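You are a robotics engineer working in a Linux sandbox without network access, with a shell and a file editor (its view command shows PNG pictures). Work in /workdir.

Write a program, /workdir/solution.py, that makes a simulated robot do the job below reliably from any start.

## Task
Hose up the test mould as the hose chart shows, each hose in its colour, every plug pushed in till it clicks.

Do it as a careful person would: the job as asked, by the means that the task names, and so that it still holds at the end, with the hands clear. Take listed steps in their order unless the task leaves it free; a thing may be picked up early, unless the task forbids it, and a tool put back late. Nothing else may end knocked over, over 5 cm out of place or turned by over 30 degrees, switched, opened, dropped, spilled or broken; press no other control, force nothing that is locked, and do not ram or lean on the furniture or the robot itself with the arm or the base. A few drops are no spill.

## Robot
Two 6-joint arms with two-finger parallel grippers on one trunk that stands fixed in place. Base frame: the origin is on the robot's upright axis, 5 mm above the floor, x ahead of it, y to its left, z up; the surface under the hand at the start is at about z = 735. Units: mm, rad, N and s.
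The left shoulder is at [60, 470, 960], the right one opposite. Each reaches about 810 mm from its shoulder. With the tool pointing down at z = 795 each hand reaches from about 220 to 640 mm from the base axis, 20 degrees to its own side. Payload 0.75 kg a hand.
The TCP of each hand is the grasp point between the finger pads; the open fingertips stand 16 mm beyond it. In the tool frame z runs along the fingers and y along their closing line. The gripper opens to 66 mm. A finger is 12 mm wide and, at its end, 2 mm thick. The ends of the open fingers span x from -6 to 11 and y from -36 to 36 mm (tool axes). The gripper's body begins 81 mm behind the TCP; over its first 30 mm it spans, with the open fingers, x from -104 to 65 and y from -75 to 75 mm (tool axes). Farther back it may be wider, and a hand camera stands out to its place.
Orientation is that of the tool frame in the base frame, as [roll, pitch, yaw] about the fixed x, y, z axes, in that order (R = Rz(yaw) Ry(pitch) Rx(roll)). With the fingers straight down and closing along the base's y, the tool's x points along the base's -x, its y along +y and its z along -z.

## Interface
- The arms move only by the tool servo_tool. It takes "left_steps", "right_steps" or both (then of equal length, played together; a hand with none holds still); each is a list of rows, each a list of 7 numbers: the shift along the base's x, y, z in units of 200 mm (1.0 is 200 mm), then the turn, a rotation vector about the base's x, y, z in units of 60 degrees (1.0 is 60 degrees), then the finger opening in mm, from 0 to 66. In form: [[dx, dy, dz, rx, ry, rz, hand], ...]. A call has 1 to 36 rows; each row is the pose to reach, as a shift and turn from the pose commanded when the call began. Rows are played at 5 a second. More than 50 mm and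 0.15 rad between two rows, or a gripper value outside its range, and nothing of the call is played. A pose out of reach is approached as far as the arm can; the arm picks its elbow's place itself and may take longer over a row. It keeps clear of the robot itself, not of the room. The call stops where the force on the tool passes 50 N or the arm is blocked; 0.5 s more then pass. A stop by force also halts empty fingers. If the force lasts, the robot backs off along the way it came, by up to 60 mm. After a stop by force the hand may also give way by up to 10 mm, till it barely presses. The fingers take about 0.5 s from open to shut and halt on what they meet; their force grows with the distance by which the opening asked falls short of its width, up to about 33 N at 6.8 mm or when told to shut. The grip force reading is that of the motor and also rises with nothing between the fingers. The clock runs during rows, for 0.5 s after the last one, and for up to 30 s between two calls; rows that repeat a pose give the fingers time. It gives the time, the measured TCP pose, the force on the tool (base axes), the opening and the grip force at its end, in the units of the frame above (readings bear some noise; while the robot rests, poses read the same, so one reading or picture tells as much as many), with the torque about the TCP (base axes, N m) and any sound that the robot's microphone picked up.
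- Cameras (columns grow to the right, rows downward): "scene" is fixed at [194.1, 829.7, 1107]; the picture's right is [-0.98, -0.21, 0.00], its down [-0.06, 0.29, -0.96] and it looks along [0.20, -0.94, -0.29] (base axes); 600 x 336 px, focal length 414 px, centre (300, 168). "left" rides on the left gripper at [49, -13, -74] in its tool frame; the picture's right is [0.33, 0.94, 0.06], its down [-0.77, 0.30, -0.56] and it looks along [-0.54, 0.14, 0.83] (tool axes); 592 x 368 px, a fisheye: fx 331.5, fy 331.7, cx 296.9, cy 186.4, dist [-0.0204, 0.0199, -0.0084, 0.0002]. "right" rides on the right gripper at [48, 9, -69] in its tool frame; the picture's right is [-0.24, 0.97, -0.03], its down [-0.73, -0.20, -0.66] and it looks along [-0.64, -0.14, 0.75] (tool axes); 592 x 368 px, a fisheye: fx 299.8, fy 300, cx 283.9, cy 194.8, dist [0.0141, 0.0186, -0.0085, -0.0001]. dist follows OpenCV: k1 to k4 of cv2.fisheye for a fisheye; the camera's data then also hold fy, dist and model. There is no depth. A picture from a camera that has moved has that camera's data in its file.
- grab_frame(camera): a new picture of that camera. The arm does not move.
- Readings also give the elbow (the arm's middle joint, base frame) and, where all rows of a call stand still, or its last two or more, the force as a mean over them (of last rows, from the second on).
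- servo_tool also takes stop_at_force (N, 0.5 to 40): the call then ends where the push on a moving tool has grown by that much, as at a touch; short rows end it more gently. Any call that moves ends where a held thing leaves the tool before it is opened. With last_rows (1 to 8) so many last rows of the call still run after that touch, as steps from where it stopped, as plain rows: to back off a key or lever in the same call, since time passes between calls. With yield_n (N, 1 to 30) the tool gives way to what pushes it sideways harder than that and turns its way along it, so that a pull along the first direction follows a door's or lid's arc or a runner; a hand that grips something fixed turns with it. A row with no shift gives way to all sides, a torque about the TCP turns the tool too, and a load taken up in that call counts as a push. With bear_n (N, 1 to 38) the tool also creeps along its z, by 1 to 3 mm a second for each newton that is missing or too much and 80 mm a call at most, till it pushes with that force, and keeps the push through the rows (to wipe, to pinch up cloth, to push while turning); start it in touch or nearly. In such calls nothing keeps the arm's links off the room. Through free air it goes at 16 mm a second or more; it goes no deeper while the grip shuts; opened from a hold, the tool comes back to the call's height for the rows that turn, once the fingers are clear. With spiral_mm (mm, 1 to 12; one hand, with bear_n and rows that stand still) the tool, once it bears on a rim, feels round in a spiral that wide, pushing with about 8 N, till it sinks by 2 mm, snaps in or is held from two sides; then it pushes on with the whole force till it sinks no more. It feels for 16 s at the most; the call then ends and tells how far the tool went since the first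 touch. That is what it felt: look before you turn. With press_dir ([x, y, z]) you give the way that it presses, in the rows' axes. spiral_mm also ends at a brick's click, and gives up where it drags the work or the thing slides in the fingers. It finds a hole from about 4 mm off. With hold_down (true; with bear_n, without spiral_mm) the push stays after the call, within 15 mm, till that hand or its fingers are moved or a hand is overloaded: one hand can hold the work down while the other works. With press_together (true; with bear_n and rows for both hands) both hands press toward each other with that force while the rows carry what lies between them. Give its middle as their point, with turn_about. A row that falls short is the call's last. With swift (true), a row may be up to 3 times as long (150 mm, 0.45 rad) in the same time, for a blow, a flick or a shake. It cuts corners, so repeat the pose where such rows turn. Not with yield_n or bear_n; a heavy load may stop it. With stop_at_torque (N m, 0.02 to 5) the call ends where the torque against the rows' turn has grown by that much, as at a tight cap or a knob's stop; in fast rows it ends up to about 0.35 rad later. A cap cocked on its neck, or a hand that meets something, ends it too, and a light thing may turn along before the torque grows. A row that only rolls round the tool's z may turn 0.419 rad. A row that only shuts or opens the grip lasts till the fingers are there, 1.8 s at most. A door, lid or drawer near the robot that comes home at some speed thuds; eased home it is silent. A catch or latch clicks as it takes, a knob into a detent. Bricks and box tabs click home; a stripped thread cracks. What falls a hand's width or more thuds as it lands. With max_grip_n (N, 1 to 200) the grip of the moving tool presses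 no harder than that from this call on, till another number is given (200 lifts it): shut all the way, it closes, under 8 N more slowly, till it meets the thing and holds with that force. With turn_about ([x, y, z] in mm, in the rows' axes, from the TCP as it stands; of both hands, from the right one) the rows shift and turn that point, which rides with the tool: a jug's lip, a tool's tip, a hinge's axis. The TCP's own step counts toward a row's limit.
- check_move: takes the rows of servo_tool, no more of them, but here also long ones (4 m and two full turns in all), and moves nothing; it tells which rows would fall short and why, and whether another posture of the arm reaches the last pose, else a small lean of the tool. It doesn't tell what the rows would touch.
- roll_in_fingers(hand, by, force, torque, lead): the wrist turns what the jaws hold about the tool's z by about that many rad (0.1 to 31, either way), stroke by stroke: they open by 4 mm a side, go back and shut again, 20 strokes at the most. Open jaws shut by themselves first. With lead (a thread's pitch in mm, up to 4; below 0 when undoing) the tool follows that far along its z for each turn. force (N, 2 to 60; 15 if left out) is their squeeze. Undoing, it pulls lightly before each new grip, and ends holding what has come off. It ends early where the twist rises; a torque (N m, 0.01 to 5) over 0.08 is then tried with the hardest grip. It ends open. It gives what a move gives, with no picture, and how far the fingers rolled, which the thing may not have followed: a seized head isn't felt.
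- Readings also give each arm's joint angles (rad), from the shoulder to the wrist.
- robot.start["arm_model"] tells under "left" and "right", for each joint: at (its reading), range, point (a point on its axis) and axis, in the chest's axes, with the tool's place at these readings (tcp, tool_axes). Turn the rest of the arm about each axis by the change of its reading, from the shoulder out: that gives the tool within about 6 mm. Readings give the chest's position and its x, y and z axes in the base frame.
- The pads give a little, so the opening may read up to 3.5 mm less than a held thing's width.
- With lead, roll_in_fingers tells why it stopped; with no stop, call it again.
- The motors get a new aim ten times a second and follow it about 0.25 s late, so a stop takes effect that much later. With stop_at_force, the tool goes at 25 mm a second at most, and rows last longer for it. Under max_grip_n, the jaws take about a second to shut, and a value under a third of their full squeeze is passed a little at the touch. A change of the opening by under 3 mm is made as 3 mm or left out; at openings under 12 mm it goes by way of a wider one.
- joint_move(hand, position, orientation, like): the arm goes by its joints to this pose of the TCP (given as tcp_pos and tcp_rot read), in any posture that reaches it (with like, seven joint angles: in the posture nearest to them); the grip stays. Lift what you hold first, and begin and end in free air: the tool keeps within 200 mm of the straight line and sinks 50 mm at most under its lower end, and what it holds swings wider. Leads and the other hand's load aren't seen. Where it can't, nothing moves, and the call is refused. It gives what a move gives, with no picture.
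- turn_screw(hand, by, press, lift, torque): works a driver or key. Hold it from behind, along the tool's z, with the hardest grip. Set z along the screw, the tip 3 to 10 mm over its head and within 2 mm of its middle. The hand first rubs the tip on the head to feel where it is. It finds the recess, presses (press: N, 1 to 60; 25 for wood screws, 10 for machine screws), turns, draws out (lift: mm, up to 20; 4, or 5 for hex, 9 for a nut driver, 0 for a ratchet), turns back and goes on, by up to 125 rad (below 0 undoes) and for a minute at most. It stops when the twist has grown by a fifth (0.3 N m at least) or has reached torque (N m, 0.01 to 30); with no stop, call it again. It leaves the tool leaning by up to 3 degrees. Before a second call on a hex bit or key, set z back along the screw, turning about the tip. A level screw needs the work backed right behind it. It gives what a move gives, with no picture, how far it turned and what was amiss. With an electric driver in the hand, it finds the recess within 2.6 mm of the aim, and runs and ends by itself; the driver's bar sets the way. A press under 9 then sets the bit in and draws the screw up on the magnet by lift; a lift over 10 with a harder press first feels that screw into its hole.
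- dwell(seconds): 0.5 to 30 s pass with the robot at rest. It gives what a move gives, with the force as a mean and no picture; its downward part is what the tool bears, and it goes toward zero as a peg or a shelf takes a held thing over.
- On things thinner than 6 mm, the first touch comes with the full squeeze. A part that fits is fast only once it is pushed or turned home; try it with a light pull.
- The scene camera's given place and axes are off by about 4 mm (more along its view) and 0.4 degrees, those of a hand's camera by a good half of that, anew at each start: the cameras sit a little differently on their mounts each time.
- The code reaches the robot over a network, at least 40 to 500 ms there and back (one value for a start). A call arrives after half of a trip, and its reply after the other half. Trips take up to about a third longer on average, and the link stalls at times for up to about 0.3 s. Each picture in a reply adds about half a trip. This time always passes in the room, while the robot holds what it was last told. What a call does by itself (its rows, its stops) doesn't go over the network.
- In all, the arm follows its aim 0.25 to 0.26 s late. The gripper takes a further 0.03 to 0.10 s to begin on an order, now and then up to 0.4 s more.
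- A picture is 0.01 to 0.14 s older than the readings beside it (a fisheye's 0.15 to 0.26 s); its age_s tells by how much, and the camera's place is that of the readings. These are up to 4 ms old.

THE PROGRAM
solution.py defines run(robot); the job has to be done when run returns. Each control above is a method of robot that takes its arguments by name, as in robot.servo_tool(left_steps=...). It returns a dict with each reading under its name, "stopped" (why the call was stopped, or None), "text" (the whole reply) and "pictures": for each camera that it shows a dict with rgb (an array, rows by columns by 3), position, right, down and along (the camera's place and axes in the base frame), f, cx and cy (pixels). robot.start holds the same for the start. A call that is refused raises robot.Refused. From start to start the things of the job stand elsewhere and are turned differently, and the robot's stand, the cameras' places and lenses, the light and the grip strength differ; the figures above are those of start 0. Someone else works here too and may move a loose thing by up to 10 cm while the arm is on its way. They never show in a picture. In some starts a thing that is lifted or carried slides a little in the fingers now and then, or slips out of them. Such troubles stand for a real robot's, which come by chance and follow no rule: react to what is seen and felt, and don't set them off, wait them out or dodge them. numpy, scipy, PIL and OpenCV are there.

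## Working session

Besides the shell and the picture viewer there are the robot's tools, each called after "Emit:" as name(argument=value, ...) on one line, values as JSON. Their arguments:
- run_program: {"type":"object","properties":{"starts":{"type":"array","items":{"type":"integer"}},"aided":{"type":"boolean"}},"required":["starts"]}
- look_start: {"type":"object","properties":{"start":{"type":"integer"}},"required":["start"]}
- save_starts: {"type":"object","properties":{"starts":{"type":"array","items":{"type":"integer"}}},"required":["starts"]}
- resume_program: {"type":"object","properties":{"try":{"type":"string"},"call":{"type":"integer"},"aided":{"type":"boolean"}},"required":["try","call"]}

Start 0 reads:
time: 0.0
left_tcp_pos: [332.2, 120.2, 1043.8]
left_tcp_rot: [3.124, -0.014, 3.136]
left_wrist_force: [0.1, -0.5, 0.4]
left_moment: [0.02, 0.02, -0.02]
left_grip_width: 66.0
left_finger_force: 0.2
left_joint angles: [0.909, 0.309, 0.0, 1.21, 0.0, 1.646, 0.904]
left_elbow: [151.0, 353.1, 1228.0]
right_tcp_pos: [374.2, -184.3, 1007.3]
right_tcp_rot: [-3.126, -0.017, -3.138]
right_wrist_force: [0.3, 0.1, 0.7]
right_moment: [0.0, -0.02, 0.04]
right_grip_width: 66.0
right_finger_force: 0.1
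right_joint angles: [0.738, 0.246, 0.0, 1.422, 0.0, 1.497, 0.733]
right_elbow: [156.9, -382.0, 1235.9]
chest position: [0.2, -0.1, 960.1]
chest axes: [[1.0, -0.0003, 0.0], [0.0003, 1.0, 0.0], [0.0, 0.0, 1.0]]
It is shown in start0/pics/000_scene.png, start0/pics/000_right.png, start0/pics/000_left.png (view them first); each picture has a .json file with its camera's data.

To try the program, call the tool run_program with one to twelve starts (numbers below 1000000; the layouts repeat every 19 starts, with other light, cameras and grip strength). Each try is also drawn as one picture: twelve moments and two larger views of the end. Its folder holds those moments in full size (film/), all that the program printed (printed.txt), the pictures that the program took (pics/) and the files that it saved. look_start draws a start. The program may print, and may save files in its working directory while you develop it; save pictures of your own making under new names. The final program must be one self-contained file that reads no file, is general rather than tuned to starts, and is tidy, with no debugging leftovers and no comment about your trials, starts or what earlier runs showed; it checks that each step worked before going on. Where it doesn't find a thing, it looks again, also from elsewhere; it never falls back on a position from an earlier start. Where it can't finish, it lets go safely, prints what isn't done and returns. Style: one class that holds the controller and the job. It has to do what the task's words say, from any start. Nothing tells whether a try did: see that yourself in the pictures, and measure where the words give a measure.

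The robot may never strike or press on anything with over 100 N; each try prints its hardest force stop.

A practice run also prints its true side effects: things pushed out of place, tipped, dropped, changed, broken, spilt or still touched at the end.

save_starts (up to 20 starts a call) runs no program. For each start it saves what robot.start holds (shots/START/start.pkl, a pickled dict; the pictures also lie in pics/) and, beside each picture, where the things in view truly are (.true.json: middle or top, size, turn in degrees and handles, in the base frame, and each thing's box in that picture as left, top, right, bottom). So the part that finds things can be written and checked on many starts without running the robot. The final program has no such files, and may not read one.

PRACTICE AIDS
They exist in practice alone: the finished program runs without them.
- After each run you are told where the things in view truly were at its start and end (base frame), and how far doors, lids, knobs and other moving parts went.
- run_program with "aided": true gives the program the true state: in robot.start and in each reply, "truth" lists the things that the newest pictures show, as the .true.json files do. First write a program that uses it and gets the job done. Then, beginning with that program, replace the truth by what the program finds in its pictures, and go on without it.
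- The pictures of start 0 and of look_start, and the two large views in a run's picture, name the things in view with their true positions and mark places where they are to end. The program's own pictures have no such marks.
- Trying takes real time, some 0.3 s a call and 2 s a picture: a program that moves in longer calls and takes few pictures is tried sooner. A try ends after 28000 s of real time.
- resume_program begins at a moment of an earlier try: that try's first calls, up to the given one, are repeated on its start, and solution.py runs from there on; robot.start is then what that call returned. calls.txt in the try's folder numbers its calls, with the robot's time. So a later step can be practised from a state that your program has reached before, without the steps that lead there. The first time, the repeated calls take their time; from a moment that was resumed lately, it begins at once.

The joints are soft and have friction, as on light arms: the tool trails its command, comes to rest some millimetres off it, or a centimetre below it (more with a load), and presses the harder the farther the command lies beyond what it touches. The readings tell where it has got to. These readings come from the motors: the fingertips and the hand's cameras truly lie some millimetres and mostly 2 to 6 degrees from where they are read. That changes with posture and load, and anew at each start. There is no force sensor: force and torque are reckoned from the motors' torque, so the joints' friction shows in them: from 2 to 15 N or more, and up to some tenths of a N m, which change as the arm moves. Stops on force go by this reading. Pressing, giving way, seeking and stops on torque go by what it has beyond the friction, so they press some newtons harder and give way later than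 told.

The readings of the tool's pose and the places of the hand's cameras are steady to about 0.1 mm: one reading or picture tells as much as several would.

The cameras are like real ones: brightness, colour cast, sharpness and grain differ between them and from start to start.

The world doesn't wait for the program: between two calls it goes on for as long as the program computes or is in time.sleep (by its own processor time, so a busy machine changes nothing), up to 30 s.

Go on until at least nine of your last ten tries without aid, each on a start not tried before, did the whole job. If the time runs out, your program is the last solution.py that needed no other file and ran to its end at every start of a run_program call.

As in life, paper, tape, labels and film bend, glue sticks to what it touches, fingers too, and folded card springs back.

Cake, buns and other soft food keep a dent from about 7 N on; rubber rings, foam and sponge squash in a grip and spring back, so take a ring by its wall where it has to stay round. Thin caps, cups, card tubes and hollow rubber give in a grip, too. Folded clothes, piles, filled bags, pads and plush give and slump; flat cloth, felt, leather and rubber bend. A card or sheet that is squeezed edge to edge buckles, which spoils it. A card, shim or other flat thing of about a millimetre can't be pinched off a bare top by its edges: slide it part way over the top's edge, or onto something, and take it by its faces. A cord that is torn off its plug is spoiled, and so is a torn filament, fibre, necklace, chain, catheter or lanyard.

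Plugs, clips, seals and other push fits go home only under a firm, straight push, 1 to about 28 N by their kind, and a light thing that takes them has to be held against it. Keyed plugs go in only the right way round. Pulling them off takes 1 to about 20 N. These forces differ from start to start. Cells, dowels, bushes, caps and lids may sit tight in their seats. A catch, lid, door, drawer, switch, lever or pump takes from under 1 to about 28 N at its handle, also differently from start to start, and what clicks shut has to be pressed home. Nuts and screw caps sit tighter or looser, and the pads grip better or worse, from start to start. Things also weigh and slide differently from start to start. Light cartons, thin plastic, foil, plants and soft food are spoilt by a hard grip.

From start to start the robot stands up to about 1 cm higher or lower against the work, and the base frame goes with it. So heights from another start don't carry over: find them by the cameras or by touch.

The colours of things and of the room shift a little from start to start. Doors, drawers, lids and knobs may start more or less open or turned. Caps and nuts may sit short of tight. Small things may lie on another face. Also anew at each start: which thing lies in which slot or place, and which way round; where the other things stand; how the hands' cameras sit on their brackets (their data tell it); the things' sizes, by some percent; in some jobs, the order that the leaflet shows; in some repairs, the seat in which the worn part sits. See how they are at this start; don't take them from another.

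```bash
cd /workdir; ls -laR . | head -50; for f in start0/pics/*.json; do echo $f; cat $f; echo; done; nproc; free -g; python3 -c "import cv2, numpy, scipy; print(cv2.__version__, numpy.__version__, scipy.__version__)"; pip list 2>/dev/null
```

```text
.:
total 16
drwxr-xr-x  4 agent agent 4096 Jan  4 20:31 .
drwxr-xr-x 22 root  root  4096 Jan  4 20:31 ..
drwxr-xr-x  2 agent agent 4096 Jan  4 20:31 pics
drwxr-xr-x  3 agent agent 4096 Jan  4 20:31 start0

./pics:
total 8
drwxr-xr-x 2 agent agent 4096 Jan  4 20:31 .
drwxr-xr-x 4 agent agent 4096 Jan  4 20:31 ..

./start0:
total 12
drwxr-xr-x 3 agent agent 4096 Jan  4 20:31 .
drwxr-xr-x 4 agent agent 4096 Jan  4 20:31 ..
drwxr-xr-x 2 agent agent 4096 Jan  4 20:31 pics

./start0/pics:
total 964
drwxr-xr-x 2 agent agent   4096 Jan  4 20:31 .
drwxr-xr-x 3 agent agent   4096 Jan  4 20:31 ..
-rw-r--r-- 1 agent agent    274 Jan  1  1970 000_left.json
-rw-r--r-- 1 agent agent 338023 Jan  1  1970 000_left.png
-rw-r--r-- 1 agent agent    272 Jan  1  1970 000_right.json
-rw-r--r-- 1 agent agent 306063 Jan  1  1970 000_right.png
-rw-r--r-- 1 agent agent    197 Jan  1  1970 000_scene.json
-rw-r--r-- 1 agent agent 317498 Jan  1  1970 000_scene.png
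start0/pics/000_left.json
{"position": [284.0, 106.1, 1118.6], "right": [-0.3219, 0.9462, -0.0337], "down": [0.7837, 0.2863, 0.5512], "along": [0.5312, 0.1511, -0.8336], "f": 331.5, "cx": 296.9, "cy": 186.4, "fy": 331.7, "dist": [-0.0204, 0.0199, -0.0084, 0.0002], "model": "fisheye", "age_s": 0.201}
start0/pics/000_right.json
{"position": [326.5, -175.4, 1077.5], "right": [0.233, 0.9725, 0.0083], "down": [0.7408, -0.1831, 0.6463], "along": [0.63, -0.1444, -0.7631], "f": 299.8, "cx": 283.9, "cy": 194.8, "fy": 300.0, "dist": [0.0141, 0.0186, -0.0085, -0.0001], "model": "fisheye", "age_s": 0.179}
start0/pics/000_scene.json
{"position": [194.1, 829.7, 1107.0], "right": [-0.9785, -0.2064, 0.0], "down": [-0.0606, 0.2873, -0.9559], "along": [0.1973, -0.9353, -0.2936], "f": 413.5, "cx": 300.0, "cy": 168.0, "age_s": 0.127}
2
               total        used        free      shared  buff/cache   available
Mem:               3           0           3           0           0           3
Swap:              0           0           0
4.12.0 2.3.5 1.16.1
```

View /workdir/start0/pics/000_scene.png

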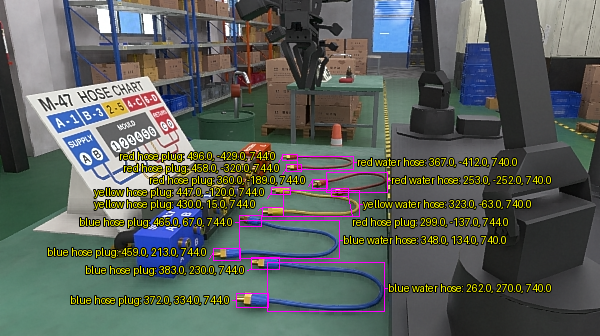

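View /workdir/start0/pics/000_right.png

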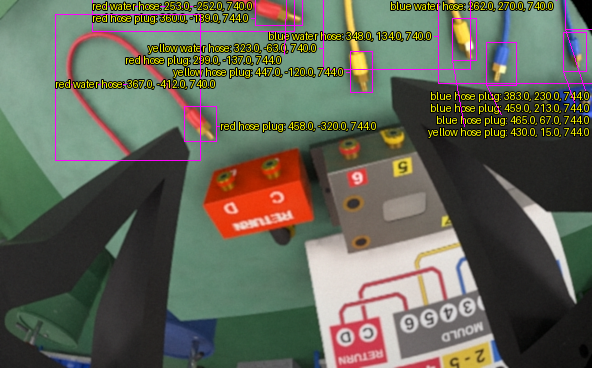

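View /workdir/start0/pics/000_left.png

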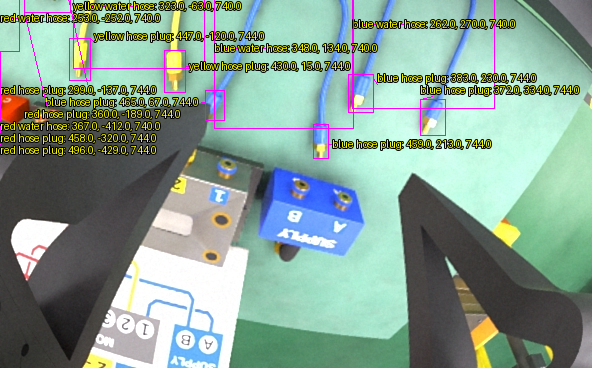

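Emit:
save_starts(starts=[0,1,2,3,4,5,6,7,8,9,10,11,12,13,14,15,16,17,18])

```text
shots/0: start.pkl, pics/000_scene.true.json, pics/000_right.true.json, pics/000_left.true.json
shots/1: start.pkl, pics/000_scene.true.json, pics/000_right.true.json, pics/000_left.true.json
shots/2: start.pkl, pics/000_scene.true.json, pics/000_right.true.json, pics/000_left.true.json
shots/3: start.pkl, pics/000_scene.true.json, pics/000_right.true.json, pics/000_left.true.json
shots/4: start.pkl, pics/000_scene.true.json, pics/000_right.true.json, pics/000_left.true.json
shots/5: start.pkl, pics/000_scene.true.json, pics/000_right.true.json, pics/000_left.true.json
shots/6: start.pkl, pics/000_scene.true.json, pics/000_right.true.json, pics/000_left.true.json
shots/7: start.pkl, pics/000_scene.true.json, pics/000_right.true.json, pics/000_left.true.json
shots/8: start.pkl, pics/000_scene.true.json, pics/000_right.true.json, pics/000_left.true.json
shots/9: start.pkl, pics/000_scene.true.json, pics/000_right.true.json, pics/000_left.true.json
shots/10: start.pkl, pics/000_scene.true.json, pics/000_right.true.json, pics/000_left.true.json
shots/11: start.pkl, pics/000_scene.true.json, pics/000_right.true.json, pics/000_left.true.json
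shots/12: start.pkl, pics/000_scene.true.json, pics/000_right.true.json, pics/000_left.true.json
shots/13: start.pkl, pics/000_scene.true.json, pics/000_right.true.json, pics/000_left.true.json
shots/14: start.pkl, pics/000_scene.true.json, pics/000_right.true.json, pics/000_left.true.json
shots/15: start.pkl, pics/000_scene.true.json, pics/000_right.true.json, pics/000_left.true.json
shots/16: start.pkl, pics/000_scene.true.json, pics/000_right.true.json, pics/000_left.true.json
shots/17: start.pkl, pics/000_scene.true.json, pics/000_right.true.json, pics/000_left.true.json
shots/18: start.pkl, pics/000_scene.true.json, pics/000_right.true.json, pics/000_left.true.json
```

```bash
cd /workdir; ls -R shots | head -40; cat shots/0/pics/*scene.true.json
```

```text
shots:
0
1
10
11
12
13
14
15
16
17
18
2
3
4
5
6
7
8
9

shots/0:
pics
start.pkl

shots/0/pics:
000_left.json
000_left.png
000_left.true.json
000_right.json
000_right.png
000_right.true.json
000_scene.json
000_scene.png
000_scene.true.json

shots/1:
pics
start.pkl

{"time_s": 0.0, "things": [{"name": "blue water hose", "centre": [262.0, 270.0, 740.0], "corners": [[204.0, 229.0, 739.0], [361.0, 228.0, 744.0], [350.0, 331.0, 744.0], [196.0, 298.0, 739.0]], "top_z": 744.0, "box": [267, 262, 384, 311]}, {"name": "blue hose plug", "centre": [372.0, 334.0, 744.0], "size": [19.0, 16.0, 45.0], "yaw": -83.0, "tilt": 90, "foot_top_z": [735.0, 752.0], "box": [236, 293, 268, 307]}, {"name": "blue hose plug", "centre": [383.0, 230.0, 744.0], "size": [19.0, 16.0, 45.0], "yaw": -85.0, "tilt": 90, "foot_top_z": [735.0, 752.0], "box": [251, 257, 279, 269]}, {"name": "blue water hose", "centre": [348.0, 134.0, 740.0], "corners": [[288.0, 96.0, 739.0], [443.0, 73.0, 744.0], [438.0, 205.0, 744.0], [286.0, 166.0, 739.0]], "top_z": 744.0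, "box": [239, 220, 339, 258]}, {"name": "blue hose plug", "centre": [459.0, 213.0, 744.0], "size": [19.0, 16.0, 45.0], "yaw": -69.0, "tilt": 90, "foot_top_z": [735.0, 752.0], "box": [213, 248, 240, 260]}, {"name": "blue hose plug", "centre": [465.0, 67.0, 744.0], "size": [19.0, 16.0, 45.0], "yaw": -104.0, "tilt": 90, "foot_top_z": [735.0, 752.0], "box": [239, 215, 261, 226]}, {"name": "yellow water hose", "centre": [323.0, -63.0, 740.0], "corners": [[267.0, -101.0, 739.0], [424.0, -120.0, 744.0], [408.0, 9.0, 744.0], [256.0, -33.0, 739.0]], "top_z": 744.0, "box": [283, 190, 359, 216]}, {"name": "yellow hose plug", "centre": [430.0, 15.0, 744.0], "size": [19.0, 16.0, 45.0], "yaw": -75.0, "tilt": 90, "foot_top_z": [735.0, 752.0], "box": [262, 207, 283, 216]}, {"name": "yellow hose plug", "centre": [447.0, -120.0, 744.0], "size": [19.0, 16.0, 45.0], "yaw": -88.0, "tilt": 90, "foot_top_z": [735.0, 752.0], "box": [271, 187, 290, 194]}, {"name": "red water hose", "centre": [253.0, -252.0, 740.0], "corners": [[239.0, -320.0, 739.0], [346.0, -207.0, 744.0], [283.0, -153.0, 744.0], [188.0, -276.0, 739.0]], "top_z": 744.0, "box": [326, 172, 387, 192]}, {"name": "red hose plug", "centre": [299.0, -137.0, 744.0], "size": [19.0, 16.0, 45.0], "yaw": -45.0, "tilt": 90, "foot_top_z": [735.0, 752.0], "box": [331, 188, 348, 196]}, {"name": "red hose plug", "centre": [360.0, -189.0, 744.0], "size": [19.0, 16.0, 45.0], "yaw": -36.0, "tilt": 90, "foot_top_z": [735.0, 752.0], "box": [312, 179, 327, 188]}, {"name": "red water hose", "centre": [367.0, -412.0, 740.0], "corners": [[321.0, -464.0, 739.0], [475.0, -437.0, 744.0], [436.0, -327.0, 744.0], [298.0, -400.0, 739.0]], "top_z": 744.0, "box": [297, 156, 353, 169]}, {"name": "red hose plug", "centre": [458.0, -320.0, 744.0], "size": [19.0,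 16.0, 45.0], "yaw": -73.0, "tilt": 90, "foot_top_z": [735.0, 752.0], "box": [286, 164, 301, 171]}, {"name": "red hose plug", "centre": [496.0, -429.0, 744.0], "size": [19.0, 16.0, 45.0], "yaw": -70.0, "tilt": 90, "foot_top_z": [735.0, 752.0], "box": [282, 154, 297, 160]}]}
```

```bash
cd /workdir; python3 -c "
import pickle, numpy as np
d=pickle.load(open('shots/0/start.pkl','rb'))
for k,v in d.items():
    if k=='pictures':
        for c,p in v.items():
            print(c,{a:(b if a!='rgb' else b.shape) for a,b in p.items()})
    else: print(k,repr(v))
"
cat shots/0/pics/*left.true.json | head -c 600
mkdir -p w; python3 -c "
import pickle, numpy as np, cv2
for g in range(0,19,4):
    rows=[]
    for s in range(g,min(g+4,19)):
        d=pickle.load(open(f'shots/{s}/start.pkl','rb'))
        ims=[]
        for c in ['scene','right','left']:
            im=np.zeros((368,600,3),np.uint8); a=d['pictures'][c]['rgb']; im[:a.shape[0],:a.shape[1]]=a; ims.append(im)
        rows.append(np.hstack(ims))
    cv2.imwrite(f'w/m{g}.png',np.vstack(rows)[...,::-1])
"
```

```text
stopped None
text 'time: 0.0\nleft_tcp_pos: [332.2, 120.2, 1043.8]\nleft_tcp_rot: [3.124, -0.014, 3.136]\nleft_wrist_force: [0.1, -0.5, 0.4]\nleft_moment: [0.02, 0.02, -0.02]\nleft_grip_width: 66.0\nleft_finger_force: 0.2\nleft_joint angles: [0.909, 0.309, 0.0, 1.21, 0.0, 1.646, 0.904]\nleft_elbow: [151.0, 353.1, 1228.0]\nright_tcp_pos: [374.2, -184.3, 1007.3]\nright_tcp_rot: [-3.126, -0.017, -3.138]\nright_wrist_force: [0.3, 0.1, 0.7]\nright_moment: [0.0, -0.02, 0.04]\nright_grip_width: 66.0\nright_finger_force: 0.1\nright_joint angles: [0.738, 0.246, 0.0, 1.422, 0.0, 1.497, 0.733]\nright_elbow: [156.9, -382.0, 1235.9]\nchest position: [0.2, -0.1, 960.1]\nchest axes: [[1.0, -0.0003, 0.0], [0.0003, 1.0, 0.0],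 [0.0, 0.0, 1.0]]'
time 0.0
left_tcp_pos [332.2, 120.2, 1043.8]
left_tcp_rot [3.124, -0.014, 3.136]
left_wrist_force [0.1, -0.5, 0.4]
left_moment [0.02, 0.02, -0.02]
left_grip_width 66.0
left_finger_force 0.2
left_joint angles [0.909, 0.309, 0.0, 1.21, 0.0, 1.646, 0.904]
left_elbow [151.0, 353.1, 1228.0]
right_tcp_pos [374.2, -184.3, 1007.3]
right_tcp_rot [-3.126, -0.017, -3.138]
right_wrist_force [0.3, 0.1, 0.7]
right_moment [0.0, -0.02, 0.04]
right_grip_width 66.0
right_finger_force 0.1
right_joint angles [0.738, 0.246, 0.0, 1.422, 0.0, 1.497, 0.733]
right_elbow [156.9, -382.0, 1235.9]
chest position [0.2, -0.1, 960.1]
chest axes [[1.0, -0.0003, 0.0], [0.0003, 1.0, 0.0], [0.0, 0.0, 1.0]]
scene {'position': array([ 194.1,  829.7, 1107. ]), 'right': array([-0.9785, -0.2064,  0.    ]), 'down': array([-0.0606,  0.2873, -0.9559]), 'along': array([ 0.1973, -0.9353, -0.2936]), 'f': 413.5, 'cx': 300.0, 'cy': 168.0, 'age_s': 0.127, 'rgb': (336, 600, 3)}
right {'position': array([ 326.5, -175.4, 1077.5]), 'right': array([0.233 , 0.9725, 0.0083]), 'down': array([ 0.7408, -0.1831,  0.6463]), 'along': array([ 0.63  , -0.1444, -0.7631]), 'f': 299.8, 'cx': 283.9, 'cy': 194.8, 'fy': 300.0, 'dist': array([ 0.0141,  0.0186, -0.0085, -0.0001]), 'model': 'fisheye', 'age_s': 0.179, 'rgb': (368, 592, 3)}
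left {'position': array([ 284. ,  106.1, 1118.6]), 'right': array([-0.3219,  0.9462, -0.0337]), 'down': array([0.7837, 0.2863, 0.5512]), 'along': array([ 0.5312,  0.1511, -0.8336]), 'f': 331.5, 'cx': 296.9, 'cy': 186.4, 'fy': 331.7, 'dist': array([-0.0204,  0.0199, -0.0084,  0.0002]), 'model': 'fisheye', 'age_s': 0.201, 'rgb': (368, 592, 3)}
arm_model {'left': {'at': [0.90897, 0.30875, 0.00017, 1.20951, 0.00087, 1.64567, 0.90373], 'range': [[-3.05433, 3.05433], [-1.81514, 1.22173], [0.0, 0.0], [0.03491, 3.10669], [-3.05433, 3.05433], [-1.8326, 2.19911], [-3.05433, 3.05433]], 'point': [[60.0, 470.0, -48.1], [60.0, 470.0, 0.0], [60.0, 470.0, 0.0], [150.9, 353.3, 267.7], [273.6, 195.8, 278.3], [335.0, 117.0, 283.5], [333.5, 118.8, 178.8]], 'axis': [[0.0, 0.0, -1.0], [0.7889, 0.6145, 0.0], [0.0, 0.0, 0.0], [0.7889, 0.6145, 0.0], [-0.6137, 0.7878, -0.0526], [0.7889, 0.6145, -0.0008], [0.0143, -0.0171, 0.9998]], 'slides': [False, False, False, False, False, False, False], 'tcp': [332.2, 120.4, 83.8], 'tool_axes': [[-0.9999, 0.0045, 0.0136], [0.0047, 0.9998, 0.017], [-0.0135, 0.017, -0.9998]]}, 'right': {'at': [0.73775, 0.24679, 0.0, 1.42262, 0.00087, 1.49662, 0.73374], 'range': [[-3.05433, 3.05433], [-1.81514, 1.22173], [0.0, 0.0], [0.03491, 3.10669], [-3.05433, 3.05433], [-1.8326, 2.19911], [-3.05433, 3.05433]], 'point': [[60.0, -470.0, -48.0], [60.0, -470.0, 0.0], [60.0, -470.0, 0.0], [156.9, -381.9, 276.4], [304.2, -248.0, 256.7], [377.9, -181.1, 246.8], [375.9, -182.7, 142.1]], 'axis': [[0.0, 0.0, 1.0], [-0.6727, 0.74, 0.0], [0.0, 0.0, 0.0], [-0.6727, 0.74, 0.0], [0.7364, 0.6694, -0.0984], [-0.6726, 0.74, 0.0008], [-0.0187, -0.0159, -0.9997]], 'slides': [False, False, False, False, False, False, False], 'tcp': [374.2, -184.2, 47.2], 'tool_axes': [[-0.9998, -0.0031, 0.0179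], [-0.0033, 0.9999, -0.0158], [-0.0179, -0.0159, -0.9997]]}}
{"time_s": 0.0, "things": [{"name": "blue water hose", "centre": [262.0, 270.0, 740.0], "corners": [[204.0, 229.0, 739.0], [361.0, 228.0, 744.0], [350.0, 331.0, 744.0], [196.0, 298.0, 739.0]], "top_z": 744.0, "box": [352, -56, 494, 108]}, {"name": "blue hose plug", "centre": [372.0, 334.0, 744.0], "size": [19.0, 16.0, 45.0], "yaw": -83.0, "tilt": 90, "foot_top_z": [735.0, 752.0], "box": [420, 99, 445, 135]}, {"name": "blue hose plug", "centre": [383.0, 230.0, 744.0], "size": [19.0, 16.0, 45.0], "yaw": -85.0, "tilt": 90, "foot_top_z": [735.0, 752.0], "box": [348, 74, 373, 112]}, {"name": "blue 
```

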